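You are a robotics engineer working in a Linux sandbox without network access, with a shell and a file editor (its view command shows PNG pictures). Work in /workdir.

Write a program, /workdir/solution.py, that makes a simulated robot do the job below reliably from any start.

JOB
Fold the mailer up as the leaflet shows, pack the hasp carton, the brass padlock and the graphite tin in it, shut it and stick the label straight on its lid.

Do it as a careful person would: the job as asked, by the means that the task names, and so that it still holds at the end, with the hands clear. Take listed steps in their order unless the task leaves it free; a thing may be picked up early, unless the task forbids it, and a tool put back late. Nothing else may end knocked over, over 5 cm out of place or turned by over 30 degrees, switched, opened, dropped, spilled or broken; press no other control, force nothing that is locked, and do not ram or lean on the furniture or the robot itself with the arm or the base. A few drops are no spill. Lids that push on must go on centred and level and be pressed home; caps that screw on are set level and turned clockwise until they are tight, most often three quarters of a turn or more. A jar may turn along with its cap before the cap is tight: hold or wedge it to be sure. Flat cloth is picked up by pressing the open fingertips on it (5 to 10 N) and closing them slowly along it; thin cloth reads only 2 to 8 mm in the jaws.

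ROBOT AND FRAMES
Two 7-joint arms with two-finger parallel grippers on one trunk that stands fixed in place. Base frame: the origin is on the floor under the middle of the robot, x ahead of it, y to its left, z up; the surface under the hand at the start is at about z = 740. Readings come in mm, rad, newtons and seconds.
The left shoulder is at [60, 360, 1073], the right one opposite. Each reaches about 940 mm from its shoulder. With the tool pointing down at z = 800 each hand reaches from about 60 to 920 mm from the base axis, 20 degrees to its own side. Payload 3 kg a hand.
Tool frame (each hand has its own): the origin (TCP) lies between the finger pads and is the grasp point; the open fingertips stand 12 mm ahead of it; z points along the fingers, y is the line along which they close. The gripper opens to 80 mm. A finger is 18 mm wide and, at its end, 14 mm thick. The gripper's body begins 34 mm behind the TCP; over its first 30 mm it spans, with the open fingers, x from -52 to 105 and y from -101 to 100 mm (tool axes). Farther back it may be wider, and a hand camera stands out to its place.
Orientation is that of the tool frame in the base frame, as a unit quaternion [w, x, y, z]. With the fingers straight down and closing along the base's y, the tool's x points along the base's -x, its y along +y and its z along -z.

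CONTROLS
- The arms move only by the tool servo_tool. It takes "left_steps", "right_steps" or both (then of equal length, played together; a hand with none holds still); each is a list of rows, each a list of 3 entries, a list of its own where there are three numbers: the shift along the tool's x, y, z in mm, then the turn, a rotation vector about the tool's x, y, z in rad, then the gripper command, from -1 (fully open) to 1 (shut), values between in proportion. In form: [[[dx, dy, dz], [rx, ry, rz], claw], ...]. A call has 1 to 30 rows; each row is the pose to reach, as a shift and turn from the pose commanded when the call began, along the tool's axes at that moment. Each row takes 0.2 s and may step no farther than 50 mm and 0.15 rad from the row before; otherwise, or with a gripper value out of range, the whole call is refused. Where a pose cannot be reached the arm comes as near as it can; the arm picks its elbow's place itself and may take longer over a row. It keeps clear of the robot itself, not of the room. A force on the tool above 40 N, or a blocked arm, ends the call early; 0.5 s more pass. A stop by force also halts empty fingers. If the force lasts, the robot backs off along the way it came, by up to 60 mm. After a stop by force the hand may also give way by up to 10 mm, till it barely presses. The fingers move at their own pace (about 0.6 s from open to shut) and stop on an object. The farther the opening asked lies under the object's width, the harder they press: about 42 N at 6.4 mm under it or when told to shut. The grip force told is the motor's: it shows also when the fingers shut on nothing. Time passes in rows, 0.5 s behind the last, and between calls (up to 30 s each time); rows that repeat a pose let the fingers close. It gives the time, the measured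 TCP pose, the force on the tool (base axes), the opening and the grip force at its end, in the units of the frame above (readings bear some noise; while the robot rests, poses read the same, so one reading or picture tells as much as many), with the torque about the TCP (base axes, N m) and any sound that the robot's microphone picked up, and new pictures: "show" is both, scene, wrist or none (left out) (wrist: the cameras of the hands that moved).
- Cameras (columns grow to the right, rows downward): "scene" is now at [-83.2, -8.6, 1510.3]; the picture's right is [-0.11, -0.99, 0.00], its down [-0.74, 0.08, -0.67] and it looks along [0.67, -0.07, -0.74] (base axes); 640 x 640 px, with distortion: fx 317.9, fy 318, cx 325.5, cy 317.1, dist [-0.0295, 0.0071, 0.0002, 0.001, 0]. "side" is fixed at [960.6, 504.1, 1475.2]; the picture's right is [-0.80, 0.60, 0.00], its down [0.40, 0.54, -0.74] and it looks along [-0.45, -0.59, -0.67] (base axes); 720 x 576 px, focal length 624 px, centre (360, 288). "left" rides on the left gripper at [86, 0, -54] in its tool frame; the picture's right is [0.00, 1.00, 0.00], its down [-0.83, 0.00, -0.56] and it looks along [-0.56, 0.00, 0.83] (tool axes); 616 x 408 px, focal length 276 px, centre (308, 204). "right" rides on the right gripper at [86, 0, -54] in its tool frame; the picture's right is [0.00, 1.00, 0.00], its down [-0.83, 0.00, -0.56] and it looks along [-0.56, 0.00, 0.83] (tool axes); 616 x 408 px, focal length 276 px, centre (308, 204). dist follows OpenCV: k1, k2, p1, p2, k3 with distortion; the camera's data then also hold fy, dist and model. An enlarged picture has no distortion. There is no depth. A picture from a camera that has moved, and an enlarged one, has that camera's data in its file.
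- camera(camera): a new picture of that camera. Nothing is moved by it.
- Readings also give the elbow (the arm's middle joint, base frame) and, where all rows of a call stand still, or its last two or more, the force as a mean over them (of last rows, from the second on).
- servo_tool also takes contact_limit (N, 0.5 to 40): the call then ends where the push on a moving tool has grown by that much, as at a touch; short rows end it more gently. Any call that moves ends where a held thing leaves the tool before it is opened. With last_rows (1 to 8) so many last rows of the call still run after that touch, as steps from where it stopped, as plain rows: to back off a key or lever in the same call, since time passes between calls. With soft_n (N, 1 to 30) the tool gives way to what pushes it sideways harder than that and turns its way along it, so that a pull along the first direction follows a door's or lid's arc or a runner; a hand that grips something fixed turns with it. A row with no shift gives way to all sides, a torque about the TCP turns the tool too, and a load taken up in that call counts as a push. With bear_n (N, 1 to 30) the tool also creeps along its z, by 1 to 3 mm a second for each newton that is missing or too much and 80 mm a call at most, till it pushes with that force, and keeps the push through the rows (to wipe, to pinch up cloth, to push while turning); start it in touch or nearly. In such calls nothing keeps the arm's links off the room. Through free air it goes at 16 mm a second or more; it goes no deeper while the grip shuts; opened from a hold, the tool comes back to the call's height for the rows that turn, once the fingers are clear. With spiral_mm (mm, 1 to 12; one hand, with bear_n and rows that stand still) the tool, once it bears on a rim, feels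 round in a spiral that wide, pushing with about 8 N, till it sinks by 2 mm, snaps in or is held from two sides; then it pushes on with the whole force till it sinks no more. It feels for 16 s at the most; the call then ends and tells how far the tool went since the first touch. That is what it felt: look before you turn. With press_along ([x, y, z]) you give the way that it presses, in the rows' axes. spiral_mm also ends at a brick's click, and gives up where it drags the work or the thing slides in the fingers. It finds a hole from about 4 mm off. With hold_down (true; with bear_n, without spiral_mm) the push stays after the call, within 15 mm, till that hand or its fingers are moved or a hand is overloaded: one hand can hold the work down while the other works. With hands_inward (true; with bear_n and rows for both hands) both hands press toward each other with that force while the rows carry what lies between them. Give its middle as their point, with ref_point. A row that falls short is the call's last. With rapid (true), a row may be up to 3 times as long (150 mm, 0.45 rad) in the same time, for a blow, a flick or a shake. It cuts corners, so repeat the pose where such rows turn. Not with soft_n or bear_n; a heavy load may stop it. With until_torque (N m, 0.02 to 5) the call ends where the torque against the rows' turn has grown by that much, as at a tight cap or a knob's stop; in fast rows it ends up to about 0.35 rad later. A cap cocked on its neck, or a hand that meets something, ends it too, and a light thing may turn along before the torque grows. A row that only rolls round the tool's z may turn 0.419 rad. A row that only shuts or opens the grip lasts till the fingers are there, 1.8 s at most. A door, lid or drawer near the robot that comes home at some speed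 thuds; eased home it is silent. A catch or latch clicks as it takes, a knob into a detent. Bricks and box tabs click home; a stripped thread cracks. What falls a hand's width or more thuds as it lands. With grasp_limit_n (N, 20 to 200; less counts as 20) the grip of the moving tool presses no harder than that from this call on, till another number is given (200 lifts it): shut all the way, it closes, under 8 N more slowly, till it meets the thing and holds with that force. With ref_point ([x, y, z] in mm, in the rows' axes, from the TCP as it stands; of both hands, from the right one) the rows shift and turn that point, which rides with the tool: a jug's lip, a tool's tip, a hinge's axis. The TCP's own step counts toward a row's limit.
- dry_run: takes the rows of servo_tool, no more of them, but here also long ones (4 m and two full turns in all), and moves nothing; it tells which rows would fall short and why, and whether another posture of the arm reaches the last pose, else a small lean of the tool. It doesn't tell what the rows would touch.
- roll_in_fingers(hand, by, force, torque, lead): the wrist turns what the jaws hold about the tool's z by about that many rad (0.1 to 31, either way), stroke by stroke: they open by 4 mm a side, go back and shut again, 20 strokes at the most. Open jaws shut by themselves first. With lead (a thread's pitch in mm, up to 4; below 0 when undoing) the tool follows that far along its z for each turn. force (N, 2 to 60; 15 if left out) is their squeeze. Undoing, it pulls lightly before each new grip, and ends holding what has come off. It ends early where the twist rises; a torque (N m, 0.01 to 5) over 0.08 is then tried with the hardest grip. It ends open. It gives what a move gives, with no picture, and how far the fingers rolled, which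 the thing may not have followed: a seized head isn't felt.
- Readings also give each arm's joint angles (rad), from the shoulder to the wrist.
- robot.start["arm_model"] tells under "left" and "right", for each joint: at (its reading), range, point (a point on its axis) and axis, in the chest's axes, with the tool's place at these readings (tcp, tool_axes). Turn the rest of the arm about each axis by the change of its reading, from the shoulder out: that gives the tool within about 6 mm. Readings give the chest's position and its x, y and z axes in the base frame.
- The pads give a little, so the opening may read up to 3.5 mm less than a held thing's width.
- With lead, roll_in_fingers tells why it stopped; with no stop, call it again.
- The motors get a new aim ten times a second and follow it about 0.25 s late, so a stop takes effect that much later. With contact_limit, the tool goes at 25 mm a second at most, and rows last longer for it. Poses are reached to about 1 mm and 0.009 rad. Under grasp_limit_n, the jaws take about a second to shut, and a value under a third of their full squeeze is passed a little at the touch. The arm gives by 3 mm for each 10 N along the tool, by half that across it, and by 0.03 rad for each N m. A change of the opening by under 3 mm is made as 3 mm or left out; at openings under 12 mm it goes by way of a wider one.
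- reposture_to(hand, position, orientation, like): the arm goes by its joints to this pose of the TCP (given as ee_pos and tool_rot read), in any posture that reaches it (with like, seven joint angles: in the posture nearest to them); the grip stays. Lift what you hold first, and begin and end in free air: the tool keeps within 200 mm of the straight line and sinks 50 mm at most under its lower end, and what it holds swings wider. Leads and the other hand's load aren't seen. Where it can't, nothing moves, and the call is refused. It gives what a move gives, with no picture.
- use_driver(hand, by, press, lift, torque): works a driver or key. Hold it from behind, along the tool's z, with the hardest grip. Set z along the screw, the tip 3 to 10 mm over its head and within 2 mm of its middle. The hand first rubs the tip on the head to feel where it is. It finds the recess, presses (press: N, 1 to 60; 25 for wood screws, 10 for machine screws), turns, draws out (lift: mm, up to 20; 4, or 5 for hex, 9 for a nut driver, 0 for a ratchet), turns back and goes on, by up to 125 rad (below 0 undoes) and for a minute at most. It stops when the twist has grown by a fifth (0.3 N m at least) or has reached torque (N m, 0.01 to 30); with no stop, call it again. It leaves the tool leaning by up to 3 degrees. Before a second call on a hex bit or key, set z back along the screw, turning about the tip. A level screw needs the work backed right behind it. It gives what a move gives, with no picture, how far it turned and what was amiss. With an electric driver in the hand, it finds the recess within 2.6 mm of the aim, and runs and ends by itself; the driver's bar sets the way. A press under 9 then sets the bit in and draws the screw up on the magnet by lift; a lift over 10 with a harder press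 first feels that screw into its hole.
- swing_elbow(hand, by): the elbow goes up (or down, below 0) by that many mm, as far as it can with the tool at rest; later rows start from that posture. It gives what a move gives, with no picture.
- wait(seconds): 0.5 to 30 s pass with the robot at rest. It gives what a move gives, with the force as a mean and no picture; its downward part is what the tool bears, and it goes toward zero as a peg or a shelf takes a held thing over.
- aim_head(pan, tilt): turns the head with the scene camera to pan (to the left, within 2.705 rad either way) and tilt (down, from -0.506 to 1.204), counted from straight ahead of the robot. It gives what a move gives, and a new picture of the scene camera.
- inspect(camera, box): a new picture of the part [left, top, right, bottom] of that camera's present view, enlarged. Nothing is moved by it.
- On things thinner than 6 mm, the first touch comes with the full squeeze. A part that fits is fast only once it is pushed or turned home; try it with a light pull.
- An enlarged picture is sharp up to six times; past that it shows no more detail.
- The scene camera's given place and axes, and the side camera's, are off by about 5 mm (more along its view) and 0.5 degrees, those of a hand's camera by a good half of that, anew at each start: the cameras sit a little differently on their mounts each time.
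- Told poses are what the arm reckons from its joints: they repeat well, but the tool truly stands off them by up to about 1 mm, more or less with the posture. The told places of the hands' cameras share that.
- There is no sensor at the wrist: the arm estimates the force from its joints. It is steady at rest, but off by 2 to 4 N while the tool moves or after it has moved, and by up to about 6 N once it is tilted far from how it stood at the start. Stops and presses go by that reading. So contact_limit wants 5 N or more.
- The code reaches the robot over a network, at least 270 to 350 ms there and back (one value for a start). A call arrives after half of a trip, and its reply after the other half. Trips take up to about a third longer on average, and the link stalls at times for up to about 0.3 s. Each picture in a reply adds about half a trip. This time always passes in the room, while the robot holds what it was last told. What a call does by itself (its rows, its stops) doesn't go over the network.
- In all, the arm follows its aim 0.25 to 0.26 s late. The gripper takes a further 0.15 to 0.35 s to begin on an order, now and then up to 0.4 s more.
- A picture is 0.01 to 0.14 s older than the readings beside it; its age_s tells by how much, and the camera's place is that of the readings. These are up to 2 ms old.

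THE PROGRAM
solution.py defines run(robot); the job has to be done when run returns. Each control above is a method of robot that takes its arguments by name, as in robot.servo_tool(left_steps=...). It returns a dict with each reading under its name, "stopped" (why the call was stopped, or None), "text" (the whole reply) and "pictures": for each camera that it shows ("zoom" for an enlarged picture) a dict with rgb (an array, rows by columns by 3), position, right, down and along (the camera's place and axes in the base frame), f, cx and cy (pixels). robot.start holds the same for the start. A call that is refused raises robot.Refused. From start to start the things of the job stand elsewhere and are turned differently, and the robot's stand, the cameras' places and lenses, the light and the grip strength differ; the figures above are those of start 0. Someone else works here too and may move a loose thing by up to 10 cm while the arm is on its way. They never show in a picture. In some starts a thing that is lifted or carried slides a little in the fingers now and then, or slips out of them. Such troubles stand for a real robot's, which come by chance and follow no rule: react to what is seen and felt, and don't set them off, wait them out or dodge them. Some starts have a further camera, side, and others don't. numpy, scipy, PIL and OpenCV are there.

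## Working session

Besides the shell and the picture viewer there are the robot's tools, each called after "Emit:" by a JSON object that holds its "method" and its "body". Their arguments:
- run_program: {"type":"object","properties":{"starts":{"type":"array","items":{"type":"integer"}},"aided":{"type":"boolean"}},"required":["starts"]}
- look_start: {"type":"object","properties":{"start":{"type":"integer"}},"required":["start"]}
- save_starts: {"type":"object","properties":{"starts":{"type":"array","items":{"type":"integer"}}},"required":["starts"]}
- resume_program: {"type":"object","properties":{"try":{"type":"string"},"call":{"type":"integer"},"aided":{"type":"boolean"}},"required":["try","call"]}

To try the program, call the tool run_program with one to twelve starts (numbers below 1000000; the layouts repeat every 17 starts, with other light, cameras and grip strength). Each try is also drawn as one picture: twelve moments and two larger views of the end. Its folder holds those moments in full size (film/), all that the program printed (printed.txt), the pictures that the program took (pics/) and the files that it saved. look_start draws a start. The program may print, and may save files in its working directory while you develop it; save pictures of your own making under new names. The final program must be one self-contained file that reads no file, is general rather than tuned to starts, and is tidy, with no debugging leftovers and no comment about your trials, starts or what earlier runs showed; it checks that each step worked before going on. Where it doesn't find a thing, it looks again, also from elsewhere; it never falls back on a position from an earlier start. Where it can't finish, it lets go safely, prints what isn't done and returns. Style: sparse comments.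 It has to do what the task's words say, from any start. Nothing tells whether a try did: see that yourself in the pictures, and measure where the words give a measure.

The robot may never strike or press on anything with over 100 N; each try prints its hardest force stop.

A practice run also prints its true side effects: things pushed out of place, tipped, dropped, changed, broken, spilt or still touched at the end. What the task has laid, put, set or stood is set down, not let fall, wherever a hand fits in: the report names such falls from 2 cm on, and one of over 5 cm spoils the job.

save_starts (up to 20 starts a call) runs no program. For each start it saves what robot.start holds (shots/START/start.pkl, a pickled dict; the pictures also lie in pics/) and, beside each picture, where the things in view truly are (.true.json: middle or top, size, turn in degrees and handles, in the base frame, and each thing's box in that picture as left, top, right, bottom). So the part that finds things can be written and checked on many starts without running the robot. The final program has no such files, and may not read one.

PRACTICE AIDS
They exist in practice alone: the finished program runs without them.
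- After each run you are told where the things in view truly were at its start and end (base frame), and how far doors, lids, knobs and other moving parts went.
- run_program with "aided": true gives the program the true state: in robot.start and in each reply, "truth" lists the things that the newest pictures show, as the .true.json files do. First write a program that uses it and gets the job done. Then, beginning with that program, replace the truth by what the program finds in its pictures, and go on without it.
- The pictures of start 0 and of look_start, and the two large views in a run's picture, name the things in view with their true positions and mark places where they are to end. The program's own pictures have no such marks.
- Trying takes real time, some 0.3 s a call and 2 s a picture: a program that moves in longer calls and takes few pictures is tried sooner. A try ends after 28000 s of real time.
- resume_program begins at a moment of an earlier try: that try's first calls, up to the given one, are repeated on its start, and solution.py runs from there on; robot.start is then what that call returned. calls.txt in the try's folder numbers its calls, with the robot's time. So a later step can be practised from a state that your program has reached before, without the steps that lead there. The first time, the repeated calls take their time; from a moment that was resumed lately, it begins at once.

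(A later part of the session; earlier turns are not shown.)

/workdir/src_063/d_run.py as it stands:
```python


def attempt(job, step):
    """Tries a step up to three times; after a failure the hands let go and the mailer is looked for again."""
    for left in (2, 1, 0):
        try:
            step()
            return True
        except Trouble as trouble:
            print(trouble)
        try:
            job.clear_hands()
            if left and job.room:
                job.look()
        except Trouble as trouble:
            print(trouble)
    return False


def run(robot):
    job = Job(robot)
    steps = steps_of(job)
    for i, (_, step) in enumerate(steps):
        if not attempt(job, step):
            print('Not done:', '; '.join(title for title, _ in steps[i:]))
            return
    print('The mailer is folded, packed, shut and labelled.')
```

```bash
cd /workdir && cat src/c_job.py
```

```text
# ---------------------------------------------------------------- the job

# Folding the back wall by the lid: roll, back wall, lid's slope, slack along u, front wall.
BACK_FOLD = np.array([(36, 0, 0, 0, 80), (34, 10, 16, -1, 80), (30, 22, 30, -2, 80), (24, 42, 48, -3, 80),
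                      (15, 62, 60, -3, 78), (6, 80, 70, -4, 74), (1, 98, 78, -5, 70), (0, 115, 86, -5, 65),
                      (0, 128, 92, -5, 61), (0, 138, 96, -5, 58), (0, 145, 98, -5, 57)], float)
# Creasing a side wall: roll, its angle, radius of the finger, lean of the hand.
SIDE_FOLD = [(26, -9, 116, 60), (24, 10, 112, 58), (21, 30, 108, 54), (18, 50, 102, 48), (14, 65, 100, 42),
             (8, 80, 100, 38), (0, 94, 100, 35)]
SIDE_RISE = [(38, 135, 12), (42, 110, 13), (54, 102, 18), (66, 100, 25), (80, 100, 32), (92, 100, 35)]
# Squeezing its tabs in: the outer finger's v and z, the opening, lean of the hand.
SQUEEZE = [(95.5, 27, 32, 0), (97, 26, 24, -10), (98, 26, 18, -12), (98, 27, 14, -10), (95.5, 22, 11, 0)]
Good = namedtuple('Good', 'title width force u v z roll')
GOODS = {'carton': Good('hasp carton', 36, 20, 2, -47, 18.5, -14),
         'padlock': Good('brass padlock', 40, 40, 6, 45, 18.5, 14),
         'tin': Good('graphite tin', 44, 40, 6, -3, 25, 0)}
Hold = namedtuple('Hold', 'side v lean wall roll frame')


class Job:
    def __init__(self, robot):
        self.arms = Arms(robot)
        self.eyes = Eyes(self.arms)
        self.box = self.place = Frame.flat((500, -80), 0)
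        self.shape = dict.fromkeys(FOLDS, 0.0)
        self.outcomes = [{}]
        self.holder = self.edge = self.room = None

    # ------------------------------------------------------------ looking

    def views(self, frame):
        points = np.concatenate([c for folds in self.outcomes for c in corners_of(frame, {**self.shape, **folds})])
        views = [view for view in (self.eyes.see(camera, points) for camera in self.eyes.mounts) if view]
        if not views:
            raise Trouble('the mailer is out of sight')
        return views

    def expect(self, names, *angles):
        """Notes how the folds about to be worked may stand afterwards, the wanted way first."""
        self.outcomes = [dict(zip(names, np.atleast_1d(a))) for a in angles]

    def fit(self, frame, play=ON_TABLE, slack=2, bent={}):
        views = self.views(frame)
        fits = [fit_mailer(views, frame, {**self.shape, **folds, **bent}, play,
                           {k: 12 if k in folds else slack for k in FOLDS}) for folds in self.outcomes]
        return max(fits, key=lambda fit: fit.length + 30 * (fit is fits[0]))

    def look(self):
        """Finds the mailer on the table anew, and how the folds stand that were last worked."""
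        for elsewhere in (False, True):
            fit = self.fit(self.box)
            if not sound(fit):
                wide = self.eyes.see('scene', self.box.point([(-330, -330, 0), (330, 330, 0), (-330, 330, 0)]))
                found = search_mailer(wide, fit.shape, self.box.origin, 150, self.box.yaw + np.arange(-48, 49, 4))
                fit = max(fit, self.fit(found), key=lambda fit: fit.length)
            if sound(fit):
                self.box, self.shape, self.outcomes = fit.frame, fit.shape, [{}]
                return self.box
            if not elsewhere:
                self.clear_hands()
        raise Trouble('the mailer is not to be seen as expected')

    def look_in_hand(self, before=None):
        """Where the tipped mailer hangs in the holding hand."""
        s, v, _, _, roll, _ = self.holder
        self.check_pinch(s, 'front wall')
        wanted, low = before or self.box.rolled(roll), ('outer', -np.sign(roll))
        fit = self.fit(wanted, IN_HAND, 5, {low: max(self.shape[low], abs(roll) * 0.5)})
        if (not sound(fit) or fit.frame.distance(wanted, [(-56, v, 48)]) > 8
                or fit.frame.angle(wanted) > (5 if before else 9)):
            raise Trouble('the mailer slipped in the fingers')
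        self.shape.update({k: fit.shape[k] for k in self.outcomes[0]})
        self.outcomes = [{}]
        return fit.frame

    def survey(self):
        """Finds the flat mailer and the table's edge, and measures the cameras' places on it."""
        self.eyes.aim_head(self.box.origin)
        self.clear_hands()
        area = [(x, y, TABLE) for x in (260, 860) for y in (-620, 460)]
        scene = self.eyes.see('scene', area)
        found = search_mailer(scene, self.shape, self.box.origin, 270, range(-60, 61, 4))
        self.box = fit_mailer([scene], found, self.shape, ON_TABLE, {}).frame
        self.clear_hands()
        views, points = self.views(self.box), np.concatenate(corners_of(self.box, self.shape))
        for camera, v, z in ((130, 170, 210), (180, 130, 260)):
            self.arms.move({s: [Frame.flat(self.box.origin, 0).pose([10, v * s, z], tool(camera * s), 80)]
                            for s in SIDES})
            views += [self.eyes.see(NAME[s], points) for s in SIDES]
        self.clear_hands()
        views = [view for view in views + [self.eyes.see('scene', points)] if view]
        fit = fit_mailer(views, self.box, self.shape, ON_TABLE, {}, (3, 3, 4, 0.4, 0.4, 0.4))
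        if fit.share < 0.85 or fit.length < 4000:
            raise Trouble('the flat mailer was not seen well')
        self.box = fit.frame
        self.eyes.mounts.update(fit.mounts)
        scene = self.eyes.see('scene', area)
        self.edge = find_edge(scene, self.box.origin[1])
        if self.edge is None:
            raise Trouble("the table's edge was not seen")
        self.room = Room(scene, self.box, self.edge)

    # ------------------------------------------------------------ coming and going

    def parking(self, s, R, gap):
        x, y, _ = self.box.origin
        return Pose(np.array([np.clip(x, 440, 520), y + 320 * s, TABLE + 450]) + 150 * R[:, 2], R, gap)

    def ready(self, s, way):
        """Turns a hand, high beside the mailer, to suit a way."""
        now = self.arms.aim[s]
        parked = self.parking(s, now.R, way[0].gap)
        if norm(parked.p - now.p) > 15:
            self.arms.move({s: [parked]}, step=45)
        if len(way) > 1 or norm(rotvec(now.R.T @ way[0].R)) > 0.1:
            self.arms.swing(s, [self.parking(s, way[0].R, way[0].gap)] + way)

    def park(self, s):
        self.ready(s, [self.parking(s, tool(90 * s), self.arms.aim[s].gap)])

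    def withdraw(self, s):
        """Lets go, backs out along the fingers and parks."""
        pose = self.arms.aim[s]
        if pose.p[2] < TABLE + 280:
            if pose.gap < 20 and self.arms.width(s) > 1:
                self.arms.set_gap(s, max(45, self.arms.width(s) + 10))
            back = self.arms.aim[s].shifted(-65 * pose.R[:, 2])
            self.arms.move({s: [back, back.shifted(40 * Z)]}, step=25)
        self.park(s)

    def clear_hands(self):
        for s in SIDES:
            if not self.holder or s != self.holder.side:
                self.withdraw(s)
        self.let_go()

    def approach(self, ways):
        """Brings hands to the first poses of their ways, and looks again from there."""
        for s, way in ways.items():
            self.ready(s, way(self.box))
        for _ in range(3):
            before = self.box
            self.arms.move({s: way(before)[:1] for s, way in ways.items()})
            if self.look().distance(before) < 8:
                return self.box
        raise Trouble('the mailer does not stay in its place')

    def check_pinch(self, s, part, low=1.5, high=5):
        if not low < self.arms.width(s) < high:
            raise Trouble(f'the {NAME[s]} hand does not hold the {part}')

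    # ------------------------------------------------------------ holding the mailer by its front wall

    def holding(self, roll, wall=None):
        s, v, lean, usual, _, frame = self.holder
        return on_front(frame.rolled(roll), s, v, 0, wall or usual, lean=lean)

    def hold(self, s, v=72, lean=0, wall=90):
        """Pinches the front wall and slides the mailer to the working place."""
        if self.holder and self.holder[:2] == (s, s * v) and self.arms.width(s) > 1.5:
            return
        self.let_go()
        rest = self.shape['front']

        def grip(F, gap, up=0, part=0):
            return on_front(F, s, s * v, gap, rest + part * (wall - rest), up, lean)

        F = self.approach({s: lambda F: [grip(F, 50, 55), grip(F, 50), grip(self.place.rolled(-26 * s), 0, 0, 1)]})
        if not self.arms.move({s: [grip(F, 50, 30), grip(F, 50)]}, step=10, contact_limit=12):
            raise Trouble(f'the {NAME[s]} hand met something at the front wall')
        self.arms.set_gap(s, 0, grasp_limit_n=200)
        self.check_pinch(s, 'front wall')
        self.holder = Hold(s, s * v, lean, wall, 0, self.place)
        self.arms.move({s: [grip(F.towards(self.place, k), 0, 0, k) for k in np.arange(1, 5) / 4]}, step=12)
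        self.box, self.shape['front'] = self.place, wall
        if self.look().distance(self.place) > 9 or not self.holder:
            raise Trouble('the mailer is not held squarely')

    def tip(self, roll):
        """Rolls the held mailer so that one side comes off the table."""
        s, start = self.holder.side, self.holder.roll
        self.holder = self.holder._replace(roll=roll)
        if roll != start:
            self.arms.move({s: [self.holding(r) for r in np.linspace(start, roll, 7)[1:]]})
        return self.look_in_hand()

    def let_go(self):
        """Lays the held mailer flat, lets its front wall spring back and parks the hand."""
        if not self.holder:
            return
        s, roll = self.holder.side, self.holder.roll
        way = [self.holding(r) for r in np.linspace(roll, 0, 7)[1:]] * bool(roll)
        if not self.locked(RIGHT):
            way.append(self.holding(0, 80))
            self.shape['front'] = 80
        self.holder = None
        if way:
            self.arms.move({s: way}, contact_limit=12)
        # The card can cling to a pad; sliding down along the wall frees it.
        pose = self.arms.aim[s].opened(22)
        deeper = pose.shifted(10 * pose.R[:, 2])
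        self.arms.move({s: [pose, pose, deeper, deeper, deeper.opened(50), deeper.opened(50)]}, step=4)
        self.withdraw(s)

    def locked(self, s):
        return self.shape['outer', s] > 80 and self.shape['inner', s] > 75

    # ------------------------------------------------------------ folding

    def push_to_edge(self):
        """Squares the flat mailer to the table's edge, with its front wall standing out over it."""
        for _ in range(4):
            F = self.box
            if abs(F.origin[0] - self.edge - 78) < 9 and abs(F.yaw) < 4:
                return
            goal = self.room.place(F, [self.edge + 78], F.origin[1], 30)
            ends = {s: np.sign(F.local(F.point(100 * s * Y) * 2 - goal.point(100 * s * Y))[0] + 3) for s in SIDES}
            F = self.approach({s: lambda F, s=s: [behind_side(F, s, 78 * ends[s], z) for z in (110, 0)]
                               for s in SIDES})
            self.arms.move({s: [behind_side(F, s, 78 * ends[s], z) for z in (40, 12)] for s in SIDES})
            # The fingertips feel for the table, and then skim just above it.
            self.arms.move({s: [behind_side(F, s, 78 * ends[s], -2)] * 3 for s in SIDES}, step=4)
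            skim = {s: self.arms.pose(s).p[2] - self.arms.aim[s].p[2] - 0.6 for s in SIDES}
            self.arms.move({s: [behind_side(F, s, 78 * ends[s], skim[s])]
                            + [behind_side(F.towards(goal, k), s, 66.8 * ends[s], skim[s]) for k in np.arange(9) / 8]
                            for s in SIDES}, step=12)
            self.arms.move({s: [behind_side(goal, s, 70 * ends[s], z) for z in (skim[s], 110)] for s in SIDES})
            self.box = goal
            self.look()
        raise Trouble("the mailer does not come square to the table's edge")

    def fold_front(self):
        self.push_to_edge()
        self.clear_hands()
        move = self.arms.move

        def under(F):
            return [under_front(F, u, z) for u, z in ((-115, 110), (-132, 30), (-128, -14), (-108, -14))]

        F = self.approach({RIGHT: lambda F: [on_bottom(F, 110), on_bottom(F, 0)],
                           LEFT: lambda F: under(F) + [against_front(F, 90), against_front(F, 143)]})
        if abs(F.origin[0] - self.edge - 78) > 14 or abs(F.yaw) > 6:
            raise Trouble("the mailer has left the table's edge")
        move({RIGHT: [on_bottom(F, 7)]})
        move({RIGHT: [on_bottom(F, -1)]}, step=3)
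        self.expect(['front'], 80, 40, 0)
        move({LEFT: under(F)[1:]})
        move({LEFT: [under_front(F, u, z) for u, z in ((-105, -9), (-103, -3), (-100, 5), (-96, 14), (-92, 24))]
              + [against_front(F, a) for a in (*range(45, 136, 10), 143)]}, step=8)
        self.arms.wait(6)
        move({LEFT: [against_front(F, a) for a in (125, 110, 95, 80, 65, 55)]
              + [under_front(F, -100, 80), under_front(F, -80, 140, 60)]})
        self.park(LEFT)
        move({RIGHT: [on_bottom(F, 15), on_bottom(F, 150)]})
        self.park(RIGHT)
        self.look()
        if self.shape['front'] < 60:
            raise Trouble('the front wall does not stand')
        self.place = self.room.place(self.box, np.arange(self.edge + 78, 560, 10), -70, 160)

    def fold_back(self):
        """The left hand takes the lid by its wing and drives the back wall over with it."""
        self.hold(RIGHT, -60, -10, 80)
        F, back = self.box, max(0, self.shape['back'])
        first = [np.interp(back, BACK_FOLD[:, 1], column) for column in BACK_FOLD.T]
        first[2] = back + self.shape['lid']
        keys = [first] + [k for k in BACK_FOLD if k[1] > back + 5]

        def both(keys):
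            return {LEFT: [on_wing(F.rolled(k[0]), k[1], k[2], 0, du=k[3]) for k in keys],
                    RIGHT: [self.holding(k[0], k[4]) for k in keys]}

        self.ready(LEFT, [on_wing(F.rolled(first[0]), *first[1:3], 80, 90)] + both(keys[::3])[LEFT])
        G = self.tip(first[0])
        self.arms.move({LEFT: [on_wing(G, *first[1:3], 80, out) for out in (90, 0)]})
        self.arms.set_gap(LEFT, 0)
        self.check_pinch(LEFT, 'lid wing')
        self.holder = self.holder._replace(roll=0)
        self.expect(['back', 'lid'], (74, -19), (40, -12), (5, 0))
        self.arms.move(both(between(keys, 3)), step=49)
        self.arms.wait(6)
        self.arms.move(both(between([keys[-1], (0, 78, 60, 0, 80)], 10)), step=49)
        self.arms.set_gap(LEFT, 60)
        self.clear_hands()
        self.look()
        if self.shape['back'] < 62:
            raise Trouble('the back wall does not stand')

    def fold_ears(self, s):
        self.hold(-s)
        sweep, retreat = range(0, 151, 15), (135, 120, 105, 90)
        back, front = ('back ear', s), ('front ear', s)

        def behind(G):
            return [at_back_ear(G, s, 0, 26, up, radius) for up, radius in ((70, 130), (10, 75), (0, 42))]

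        G = self.box.rolled(26 * s)
< truncated lines 300-351 >
...over the ears and squeezes its tabs into their slots."""
        if s == RIGHT:
            self.clamp_ears()
        else:
            self.hold(RIGHT)
        move = self.arms.move

        def rise(F):
            if self.shape['top', s] > 25:
                return [astride_side(F, s, *k) for k in ((175, 100, 80, 35), (150, 62, 80, 35), (135, 45, 80, 35))]
            return ([under_side(F, s, 50, 190, 12)] + [under_side(F, s, *k) for k in SIDE_RISE]
                    + [under_side(F, s, 105, 97, 35, 35)])

        F = self.approach({s: lambda F: rise(F)[::3] + [astride_side(F, s, 98, 26, 18, -12)]})
        walls = (88, 88) if s == LEFT else (80, 73)
        self.expect(['front', 'back', ('front ear', s), ('back ear', s), ('outer', s), ('top', s), ('inner', s)],
                    (90,) * 7, (*walls, 85, 85, 52, 50, 55), (*walls, 85, 85, 46, 6, 2))
        move({s: rise(F)}, step=15)
        roof = between([(105, 49.5, 50, 35), (96, 47, 50, 35), (95.5, 42, 50, 20), (95.5, 34, 42, 8)], 4)
        move({s: [astride_side(F, s, *k) for k in [(105, 49.5, 50, 35)] + roof]}, step=6)
        clicks = self.arms.clicks
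        for _ in range(3):
            for k in SQUEEZE:
                move({s: [astride_side(F, s, *k)] * 3}, step=5, swivel=3.5)
            if self.arms.width(s) < 16.5:
                move({s: [astride_side(F, s, 97.5, 24, 17, 0)] * 3}, step=5)
                move({s: [astride_side(F, s, 97.5, 6, 17, 0)]}, step=3, contact_limit=20)
                move({s: [astride_side(F, s, 97.5, 26, 17, 0)]}, step=8)
            if self.arms.clicks > clicks:
                del self.outcomes[1:]
                break
        if s == RIGHT:
            move({LEFT: [over_ears(F, 80, 50), over_ears(F, 100, 50, 0, 50)]})
        move({s: [astride_side(F, s, 105, z, 32, 0) for z in (26, 26, 26, 110)]})
        self.park(s)
        if s == RIGHT:
            self.park(LEFT)
        self.look()
        if not self.locked(s):
            raise Trouble(f'the {NAME[s]} wall is not locked')

    def lift(self):
        """How far the lid stands above shut."""
        return 180 - self.shape['back'] - self.shape['lid']

    def crease_flap(self):
        self.hold(RIGHT)
        start, peak, rest = (self.lift(), self.shape['flap']), (150, 100), (122, 52)
        F = self.approach({LEFT: lambda F: [on_flap(F, LEFT, *start, 50, 80), on_flap(F, LEFT, *start, 0),
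                                            on_flap(F, LEFT, *peak, 0)]})
        start = self.lift(), self.shape['flap']
        self.arms.move({LEFT: [on_flap(F, LEFT, *start, 50, back) for back in (20, 0)]})
        self.arms.set_gap(LEFT, 0)
        self.check_pinch(LEFT, 'tuck flap')
        self.expect(['lid', 'flap'], (-27, 50), (-22, 25), (-19, 0))
        self.arms.move({LEFT: [on_flap(F, LEFT, *k, 0) for k in between([start, peak], 12)]})
        self.arms.wait(1)
        self.arms.move({LEFT: [on_flap(F, LEFT, *k, 0) for k in between([peak, rest], 6)]})
        self.arms.set_gap(LEFT, 40)
        self.clear_hands()
        self.look()
        if self.shape['flap'] < 35:
            raise Trouble('the tuck flap is not creased')

    # ------------------------------------------------------------ packing

    def good_near(self, camera, name, near, half):
        """One of the goods in a new picture, at the height of what it lies on."""
        view = self.eyes.see(camera, near.point([(x, y, 10) for x in (-half, half) for y in (-half, half)]))
        found = view and find_good(view, name, Frame.flat(near.origin, 0, BOARD_HEIGHT), half)
        if found:
            around = view.plan(found, 0, 30, 2)
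            if is_table(around).sum() > is_card(around).sum():
                return find_good(view, name, Frame.flat(near.origin, 0), half)
        return found

    def packed(self, spot):
        return bool(spot) and np.all(np.abs(self.box.local(spot.origin)[:2]) < (50, 82))

    def search_good(self, name):
        for u, v in ((50, 330), (0, 130), (200, 420), (-100, 450)):
            near = Frame.flat(self.place.point([u, v, 0]), 0)
            found = self.good_near('scene', name, near, 200)
            if not found:
                self.arms.move({LEFT: [near.pose([-40, 0, 300], tool(150), 60)]})
                found = self.good_near('left', name, near, 200)
                self.park(LEFT)
            if found:
                return found
        raise Trouble(f'the {GOODS[name].title} was not found')

    def pack(self, name):
        good, move = GOODS[name], self.arms.move
        self.let_go()

        def grip(spot, z, gap=good.width + 20):
            camera = 180 if name == 'tin' and spot.origin[2] == TABLE else (spot.yaw - 45) % 180 + 45
            return spot.pose(z * Z, tool(camera - spot.yaw), gap, (0, 0, 6))

        def put(up, gap=0):
            u = good.u - 14 * (name == 'padlock' and grip(spot, 0).R[:, 0] @ spot.axes[:, 0] < 0)
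            return self.box.pose([u, good.v, good.z + up], turn(good.roll * X) @ tool(180), gap, (0, 0, 6))

        spot = self.search_good(name)
        self.ready(LEFT, [grip(spot, 100), grip(spot, 8), put(0)])
        for _ in range(3):
            if self.packed(spot):
                return
            move({LEFT: [grip(spot, 100)]})
            before, spot = spot, self.good_near('left', name, spot, 115)
            if not spot:
                raise Trouble(f'the {good.title} is no longer where it was seen')
            if norm(spot.origin - before.origin) < 15:
                break
        self.look()
        move({LEFT: [grip(spot, 100), grip(spot, 60)]})
        if not move({LEFT: [grip(spot, 8)]}, step=8, contact_limit=8):
            raise Trouble(f'the hand met something beside the {good.title}')
        self.arms.set_gap(LEFT, 0, grasp_limit_n=good.force)
        self.check_pinch(LEFT, good.title, good.width - 4, good.width + 3)
        via = self.box.pose([-10, 150, 90], tool(175), 0)
        if not (move({LEFT: [grip(spot, 30, 0), grip(spot, 85, 0), via, put(70), put(22)]}, step=22, carrying=True)
                and self.arms.width(LEFT) > 10):
            raise Trouble(f'the {good.title} slipped from the fingers')
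        move({LEFT: [put(0)]}, step=6, carrying=True, contact_limit=8)
        self.arms.set_gap(LEFT, good.width + 5)
        move({LEFT: [put(up, good.width + 5) for up in (30, 130)]})
        inside = self.packed(self.good_near('left', name, self.box, 110))
        self.park(LEFT)
        if not inside:
            raise Trouble(f'the {good.title} is not in the mailer')

    # ------------------------------------------------------------ shutting

    def fold_wing(self, s):
        """One hand steadies the lid by its flap while the other sweeps a wing in."""
        def sweep(F, angles, off=0):
            return [behind_wing(F, s, self.lift(), a, off) for a in angles]

        def steady(F, gap, back=0):
            return on_flap(F, -s, self.lift(), self.shape['flap'], gap, back)

        F = self.approach({s: lambda F: [sweep(F, [0], 25)[0].shifted(F.axes @ [0, 70 * s, 40])] + sweep(F, (0, 150)),
                           -s: lambda F: [steady(F, 50, 80), steady(F, 0)]})
        self.arms.move({-s: [steady(F, 50, 20), steady(F, 50)], s: sweep(F, [0], 12)})
        self.arms.set_gap(-s, 0, grasp_limit_n=200)
        self.check_pinch(-s, 'tuck flap')
        self.expect([('wing', s)], 88, 45, 0)
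        self.arms.move({s: sweep(F, (*range(0, 121, 15), 130, 140, 152))})
        self.arms.wait(3)
        clear = sweep(F, [90], 12)[0]
        self.arms.move({s: sweep(F, (135, 120, 105, 90)) + [clear, clear.shifted(F.axes @ [0, 80 * s, 60])]})
        self.arms.set_gap(-s, 40)
        self.arms.move({-s: [steady(F, 40, 70)]})
        for side in SIDES:
            self.park(side)
        self.look()
        if self.shape['wing', s] < 72:
            raise Trouble(f'the {NAME[s]} wing is not folded')

    def shut(self):
        """The left hand bends the flap in behind the front wall while the right one backs the mailer."""
        move = self.arms.move

        def push(F, lifts, off=0):
            return [over_corner(F, lift, self.shape['flap'] + 5, 8, off) for lift in lifts]

        def backing(F):
            return [behind_box(F, *k) for k in ((40, 190, -290), (40, 80, -160), (20, 10, -60), (10,), (3,), ())]

        F = self.approach({LEFT: lambda F: [push(F, [self.lift()], 12)[0].shifted(40 * Z), over_corner(F, 34, 108)],
                           RIGHT: backing})
        self.expect(['lid', 'flap'], (90, 90), (70, 80), (52, 55), (25, 50), (-5, 50), (-27, 50))
        move({LEFT: push(F, [self.lift()], 12)})
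        move({LEFT: push(F, np.linspace(self.lift(), 55, 8)) + [over_corner(F, 45, 58)]}, step=12)
        move({LEFT: [over_corner(F, 41, 68)]}, step=5)
        move({RIGHT: backing(F)[1:]})
        for k in ((38, 80), (36, 95), (34, 111), (28, 111), (21, 107)):
            move({LEFT: [over_corner(F, *k)]}, step=5)
        self.arms.set_gap(LEFT, 64)
        move({LEFT: [self.arms.aim[LEFT].shifted(F.axes @ [-10, 0, 50])]})
        move({RIGHT: backing(F)[3::-1]})
        move({LEFT: [F.pose([-38, 0, z], tool(180), 60) for z in (130, 100)]})
        move({LEFT: [F.pose([-38, 0, z], tool(180), 60) for z in (64, 61, 59)]}, step=4, contact_limit=20)
        self.arms.wait(5)
        move({LEFT: [F.pose([-38, 0, z], tool(180), 60) for z in (75, 150)]})
        for s in SIDES:
            self.park(s)
        self.look()
        if self.lift() > 5:
            raise Trouble('the lid does not stay shut')

    # ------------------------------------------------------------ labelling

    def label_near(self, camera, near, half):
        view = self.eyes.see(camera, near.point([(x, y, LABEL_HEIGHT) for x in (-half, half) for y in (-half, half)]))
        return view and find_label(view, near, half)

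    def search_label(self):
        for u, v in ((60, -340), (160, -240), (0, -450)):
            near = Frame.flat(self.place.point([u, v, 0]), 0)
            found = self.label_near('scene', near, 260)
            if not found:
                self.arms.move({RIGHT: [near.pose([0, 0, 330], tool(-135), 32)]})
                found = self.label_near('right', near, 260)
            if found:
                return found
        raise Trouble('the label was not found')

    def take_label(self):
        """Pinches the label's near right corner and peels it off the feeder."""
        move, G = self.arms.move, self.search_label()
        self.ready(RIGHT, [G.pose([0, 0, 200], tool(180), 32), at_label(G, -22, 80, 32),
                           at_label(self.box, -42, 73, 0)])
        for _ in range(3):
            move({RIGHT: [G.pose([0, 0, 200], tool(180), 32)]})
            before, G = G, self.label_near('right', G, 110)
            if not G:
                raise Trouble('the label is no longer where it was seen')
            if norm(G.origin - before.origin) < 15:
                break
        move({RIGHT: [at_label(G, -45, 150, 32), at_label(G, -45, 80, 32)]})
        move({RIGHT: [at_label(G, -22, 80, 32)]}, step=12)
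        move({RIGHT: [at_label(G, -22, z, gap) for z, gap in ((80, 22), (81, 14), (82, 7), (82, 0)) for _ in (0, 1)]},
             grasp_limit_n=30)
        peel = ((-22, 86), (-21, 92), (-19, 100), (-16, 108), (-13, 116), (-13, 130))
        if not move({RIGHT: [at_label(G, *k, 0) for k in peel]}, step=3, contact_limit=8):
            raise Trouble('the label does not come off the feeder')
        move({RIGHT: [at_label(G, -22, 160, 0)]})
        return G

    def lay_label(self, L):
        """Lays the held label loosely on the lid at L, and corrects for how it sits in the fingers."""
        move, H = self.arms.move, L
        above = L.pose([0, 10, 280], tool(90, 15, -90), 0)
        self.ready(LEFT, [above, on_label(L, 0, 60)])
        move({RIGHT: [at_label(H, -26, 160, 0)]}, step=25)
        move({LEFT: [above]})
        for left in (2, 1, 0):
            move({RIGHT: [at_label(H, -13, 110, 0)]}, step=12)
            move({RIGHT: [at_label(H, y, z, 0) for y, z in ((-13, 98), (-18, 88), (-21, 80), (-22, 73))]}, step=3)
            laid = self.laid_label(L)
            if not laid or not left or laid.angle(L) < 1.6 and norm(laid.origin - L.origin) < 5:
                return H, laid
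            move({RIGHT: [at_label(H, y, z, 0) for y, z in ((-18, 88), (-13, 110))]}, step=4)
            H = H.carried(laid, L)

    def laid_label(self, L):
        view = self.eyes.see('left', L.point([(x, y, LID_HEIGHT) for x in (-75, 75) for y in (-75, 75)]))
        return view and find_laid_label(view, L)

    def stick_label(self):
        move = self.arms.move
        self.look()
        feeder = self.take_label()
        H, L = self.lay_label(self.look().moved(-20 * Y))
        if not L and self.label_near('scene', feeder, 110):
            raise Trouble('the label stayed on the feeder')
        L = L or H
        move({LEFT: [on_label(L, 0, 150, 120)]})
        for x in (14, -14, 0):
            move({LEFT: [on_label(L, x, 80), on_label(L, x, 66)]})
            move({LEFT: [on_label(L, x, 52)]}, step=3, contact_limit=6)
            if x:
                move({LEFT: [on_label(L, x, 72)]})
        move({RIGHT: [at_label(H, -19, 77, 10)] * 3})
        move({RIGHT: [at_label(H, -42, 77, 10), at_label(H, -55, 80, 10)]}, step=3)
        move({RIGHT: [at_label(H, -200, 190, 10)]})
        self.park(RIGHT)
        move({LEFT: [on_label(L, 0, 90), L.pose([0, 0, 110], tool(180), 0)]})
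        for gap in (0, 26, 49):
            for x in (0, 16, -16):
                move({LEFT: [L.pose([x, 0, z], tool(180), gap) for z in (72, 72, 66, 62, 59, 56.5, 56.5, 56.5, 72)]})
        move({LEFT: [L.pose([0, 10, 280], tool(90, 15, -90), 49)]})
        stuck = self.laid_label(L)
        self.clear_hands()
        if not stuck or stuck.angle(self.look()) > 5:
            print('Not done: the label is not seen to lie straight on the lid.')


def sound(fit):
    return fit.share > 0.7 and fit.length > 250


def steps_of(job):
    return [('find the flat mailer', job.survey),
            ('fold the front wall', job.fold_front),
            ('fold the back wall', job.fold_back),
            ('fold the left ears', lambda: job.fold_ears(LEFT)),
            ('fold the right ears', lambda: job.fold_ears(RIGHT)),
            ('crease the right wall', lambda: job.crease_side(RIGHT)),
            ('lock the right wall', lambda: job.lock_side(RIGHT)),
            ('crease the left wall', lambda: job.crease_side(LEFT)),
            ('lock the left wall', lambda: job.lock_side(LEFT)),
            ('crease the tuck flap', job.crease_flap),
            *((f'pack the {good.title}', lambda name=name: job.pack(name)) for name, good in GOODS.items()),
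            ('fold the left wing', lambda: job.fold_wing(LEFT)),
            ('fold the right wing', lambda: job.fold_wing(RIGHT)),
            ('shut the lid', job.shut),
            ('stick the label', job.stick_label)]
```

```bash
cd /workdir && sed -n 296,356p src/c_job.py; cat src/d_run.py; cat dev.py
```

```text
        def behind(G):
            return [at_back_ear(G, s, 0, 26, up, radius) for up, radius in ((70, 130), (10, 75), (0, 42))]

        G = self.box.rolled(26 * s)
        self.ready(s, behind(G)[:1] + [ear(G, s, a) for ear in (at_back_ear, at_front_ear) for a in (0, 75, 150)])
        G = self.tip(26 * s)
        if self.shape[back] < 76:
            self.expect([back], 85, 45, 0)
            self.arms.move({s: behind(G) + [at_back_ear(G, s, a) for a in sweep]})
            self.arms.wait(4)
            self.arms.move({s: [at_back_ear(G, s, a) for a in retreat]
                            + [at_back_ear(G, s, 80, 16), at_back_ear(G, s, 80, 20, 35)]})
        self.arms.move({s: [at_front_ear(G, s, 0, 22, 50)]})
        G = self.look_in_hand(G)
        self.expect([front], 85, 45, 0)
        self.arms.move({s: [at_front_ear(G, s, 0, 22)] + [at_front_ear(G, s, a) for a in sweep]})
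        self.arms.wait(4)
        self.arms.move({s: [at_front_ear(G, s, a) for a in retreat]
                        + [at_front_ear(G, s, 80, 16), at_front_ear(G, s, 80, 20, 70)]})
        self.park(s)
        self.look_in_hand(G)
        if min(self.shape[back], self.shape[front]) < 70:
            raise Trouble(f'the {NAME[s]} ears are not folded in')

    def crease_side(self, s):
        """Bends a side wall up, so that a finger can get under it afterwards."""
        self.hold(-s)
        F, keys = self.box, between(SIDE_FOLD, 3)

        def under(G):
            return [under_side(G, s, *k) for k in ((40, 190, 40), (15, 170, 55), (-12, 150, 60), (-9, 116, 60))]

        self.ready(s, under(F.rolled(26 * s))[::3] + [under_side(F, s, *SIDE_RISE[-1])])
        self.arms.move({s: under(self.tip(26 * s))})
        self.holder = self.holder._replace(roll=0)
        self.expect([('outer', s)], 46, 22, 0)
        self.arms.move({s: [under_side(F.rolled(k[0] * s), s, *k[1:]) for k in keys],
                        -s: [self.holding(k[0] * s) for k in keys]}, step=49)
        self.arms.wait(2)
        self.arms.move({s: [under_side(F, s, *k) for k in SIDE_RISE[::-1]]})
        self.withdraw(s)
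        self.look()
        if self.shape['outer', s] < 36:
            raise Trouble(f'the {NAME[s]} wall is not creased')

    def clamp_ears(self):
        """The left hand presses the left ears down, which draws the front and back walls upright."""
        self.let_go()
        F = self.approach({LEFT: lambda F: [over_ears(F, 110, 80, 0, 40), over_ears(F, 53, 50)]})
        self.arms.move({LEFT: [over_ears(F, 80, 80, 0, 20), over_ears(F, 68, 80)]})
        keys = ((59, 80, 3), (57.5, 72, 2), (56, 63, 1), (54.5, 54, 0), (53, 50, 0))
        self.arms.move({LEFT: [over_ears(F, *k) for k in keys for _ in range(3)]}, step=4)
        self.expect(['front', 'back'], (88, 88), (80, 73))

    def lock_side(self, s):
        """Rolls a side wall over the ears and squeezes its tabs into their slots."""
        if s == RIGHT:
            self.clamp_ears()
        else:
            self.hold(RIGHT)
        move = self.arms.move


def attempt(job, step):
    """Tries a step up to five times; after a failure the hands let go and the mailer is looked for again."""
    for left in range(4, -1, -1):
        try:
            step()
            return True
        except Trouble as trouble:
            print(trouble)
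        try:
            job.clear_hands()
            if left and job.room:
                job.look()
        except Trouble as trouble:
            print(trouble)
    return False


def run(robot):
    job = Job(robot)
    steps = steps_of(job)
    for i, (_, step) in enumerate(steps):
        if not attempt(job, step):
            print('Not done:', '; '.join(title for title, _ in steps[i:]))
            return
    print('The mailer is folded, packed, shut and labelled.')
"""dev driver: runs final.py with logging; the truth is only compared (or, with RESCUE, put in where vision is off)"""
import sys,pickle,time,inspect,os,traceback,glob; sys.path.insert(0,'/workdir')
import numpy as np, final as fi
from final import *
np.set_printoptions(precision=1,suppress=True,linewidth=250)
class D: n=0; T={}; fresh={}; job=None; RESCUE=False; rec=[]; stage=''; stop=None; extra=None
TN={'front':'front wall','back':'back wall','lid':'lid','flap':'tuck flap'}
for s in SIDES:
    for a,b in(('front ear','front ear'),('back ear','back ear'),('wing','lid wing'),('outer','outer wall'),('top','wall top'),('inner','inner wall')): TN[a,s]=f'{NAME[s]} {b}'
SH={k:''.join(w[0] for w in v.split()).upper() for k,v in TN.items()}
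def site(n=2): return '<'.join(f'{f.function}:{f.lineno}' for f in [f for f in inspect.stack(0) if f.filename.endswith('final.py') and f.function not in('<lambda>','<listcomp>','<dictcomp>','move','call','set_gap','attempt')][:n])
_call=Arms.call
def call(self,name,**kw):
    D.n+=1
    try: r=_call(self,name,**kw)
    except Trouble: D.n-=1; raise
    for t in r.get('truth') or []: D.T[t['name']]=t; D.fresh[t['name']]=D.n
    if name in('servo_tool','reposture_to','wait'):
        ex=[v[:110] for k,v in r.items() if 'out of reach' in k]+[l[:60] for l in r['text'].split('\n') if l.startswith('heard')]+([r['stopped'][:90]] if r['stopped'] else [])
        F=[np.linalg.norm(r[h+'_ft_force']) for h in('left','right')]
        print(f"  {'!' if ex or max(F)>12 else '.'}[{D.n}] t{r['t']:.0f} {name[:4]} {site()} F {F[0]:.0f} {F[1]:.0f} w {r['left_gripper_width']} {r['right_gripper_width']}",*ex,('| '+tstate()) if D.T and not site().startswith(('ready','swing')) else '')
    return r
Arms.call=call
def tframe():
    m=D.T['mailer']; return Frame.flat(m['centre'],m['yaw']+90)
def tshape(age=3): return {k:D.T['mailer '+v]['now'] for k,v in TN.items() if D.fresh.get('mailer '+v,-99)>D.n-age}
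def tstate():
    m=D.T.get('mailer',{}); return f"{m.get('centre')} {m.get('yaw',0)+90:.0f} {m.get('tilt')} "+' '.join(f'{SH[k]}={a:.0f}' for k,a in tshape(1).items() if abs(a)>2)
_vi=View.__init__
def vi(self,camera,picture,eyes): _vi(self,camera,picture,eyes); self.n=D.n
View.__init__=vi
_fit=fi.fit_mailer
def fit(views,frame,shape,play,loose,*a):
    t=time.process_time(); f=_fit(views,frame,shape,play,loose,*a); t=time.process_time()-t; o=''
    D.rec.append(dict(views=[(v.camera,v.n,v.mount.copy()) for v in views],table=dict(D.job.eyes.table),frame=(frame.origin,frame.axes),shape=dict(shape),play=play,loose=loose,a=a,site=site(3),truth=D.T.get('mailer'),tshape=tshape(),stage=D.stage))
    pickle.dump(D.rec,open('fits.pkl','wb'))
    if 'mailer' in D.T:
        m=D.T['mailer']; G=tframe(); e=(f.frame.point([0,0,1.5])-m['centre'])@G.axes; ts=tshape(); tilt=np.degrees(np.arccos(min(1,f.frame.axes[2,2])))
        o=f"err {e} {f.frame.yaw-G.yaw:.1f}"+(f" tilt {tilt:.0f}/{m['tilt']}" if tilt>.1 or m['tilt'] else '')+' '+' '.join(f'{SH[k]}={f.shape[k]:.0f}/{a:.0f}' for k,a in ts.items() if abs(f.shape[k]-a)>5)
        bad=np.abs(e).max()>3.5 or abs(f.frame.yaw-G.yaw)>2
        if bad and len(views)>1: o+=' BAD'
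        if D.RESCUE and len(views)>1 and not a and m['tilt']<3 and play==ON_TABLE and (bad or not sound(f)):
            print(f"  fit[{D.n}] {site(3)} len {f.length:.0f} share {f.share:.2f}",o,'RESCUED'); return Fit(G,{**f.shape,**ts},f.mounts,999,.99)
    print(f"  fit[{D.n}] {site(3)} len {f.length:.0f} share {f.share:.2f} moved {f.frame.distance(frame):.0f} {t:.1f}s",o)
    if a: print('  mounts',{k:np.round(v,2).tolist() for k,v in f.mounts.items()})
    return f
fi.fit_mailer=fit
_fg=fi.find_good
def fg(view,name,*a):
    r=_fg(view,name,*a); t=D.T.get(GOODS[name].title); o=''
    if t and r: G=Frame.flat(t['centre'],t['yaw']+90*(name=='padlock')).moved(-14*X*(name=='padlock')); o=f'err {G.local(r.origin)[:2]} {(r.yaw-G.yaw+180)%360-180:.0f}'
    print(f'  good[{D.n}]',name,view.camera,r and r.origin[:2],o,'true',t and (t['centre'],t['tilt'])); return r
fi.find_good=fg
_fl=fi.find_label
def fl(view,*a):
    r=_fl(view,*a); t=D.T.get('label'); o=''
    if t and r: G=Frame.flat(t['centre'],t['yaw']+90); o=f'err {G.local(r.origin)[:2]} {r.yaw-G.yaw:.1f}'
    print(f'  label[{D.n}]',view.camera,r and r.origin[:2],o); return r
fi.find_label=fl
_fll=fi.find_laid_label
def fll(view,near):
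    r=_fll(view,near); t=D.T.get('label'); o=''
    if t: G=Frame.flat(t['centre'],t['yaw']+90); o=f"true {near.local(G.origin)[:2]} z {t['centre'][2]-740} {(G.yaw-near.yaw+90)%180-90:.1f}"
    print(f'  laid[{D.n}]',r and (near.local(r.origin)[:2],round(r.yaw-near.yaw,1)),o); return r
fi.find_laid_label=fll
def save(job,i):
    S=dict(job={k:v for k,v in vars(job).items() if k not in('arms','eyes')},eyes={k:v for k,v in vars(job.eyes).items() if k not in('arms','latest')},aim=job.arms.aim,n=D.n,i=i,
        latest={c:{**p,'rgb':np.zeros(p['rgb'].shape[:2]+(0,))} for c,p in job.eyes.latest.items()})
    pickle.dump(S,open(f'state{i}.pkl','wb'))
def runner(rescue=False,resume=None,stop=99,fn=None,n=None):
    def run(robot):
        real=sys.stdout; sys.stdout=open('log.txt','w',buffering=1); D.RESCUE=rescue; i0=0; t0=time.time()
        if resume:
            S=pickle.load(open(glob.glob(f'/workdir/runs/{resume[0]}/state{resume[1]}.pkl')[0],'rb')); B=pickle.load(open('/workdir/shots/0/start.pkl','rb'))
            for k in('arm_model','chest position'): robot.start.setdefault(k,B[k])
            robot.start['pictures']=B['pictures']
        job=D.job=Job(robot)
        if resume: vars(job).update(S['job']); vars(job.eyes).update(S['eyes'],latest=S['latest']); job.arms.aim=S['aim']; D.n=S['n']; i0=S['i']
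        if n is not None: D.n=n; job.arms.aim={s:job.arms.pose(s) for s in SIDES}
        for t in robot.start.get('truth') or []: D.T[t['name']]=t; D.fresh[t['name']]=D.n
        try:
            if fn: fn(job)
            for i,(title,step) in list(enumerate(fi.steps_of(job)))[i0:stop]:
                D.stage=title; save(job,i); print(f'== {i} {title} call {D.n} t{job.arms.readings["t"]:.0f} real {time.time()-t0:.0f}')
                if not fi.attempt(job,step): print('== FAILED',title); break
            else: print(f'== DONE t{job.arms.readings["t"]:.0f} real {time.time()-t0:.0f}'); save(job,stop)
        except Exception: print('== CRASH'); traceback.print_exc(file=sys.stdout)
        if 'label' in D.T and 'mailer' in D.T:
            G=tframe(); print('== end',tstate(),*[f"{k[:5]} {G.local(D.T[k]['centre'])} {(D.T[k]['yaw']+90-G.yaw+90)%180-90:.0f}" for k in('label','hasp carton','brass padlock','graphite tin') if k in D.T])
        sys.stdout=real
    return run

def snap(job,name,cam,pts,half=None):
    """saves an enlarged picture about a point"""
    import cv2
    if half: pts=np.asarray(pts)+half*np.array([(x,y,z) for x in(-1,1) for y in(-1,1) for z in(-1,1)])
    _v=fi.View.__init__
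    def v(self,c,p,e): cv2.imwrite(name+'.png',p['rgb'][...,::-1])
    fi.View.__init__=v
    try: job.eyes.see(cam,pts)
    finally: fi.View.__init__=_v
```

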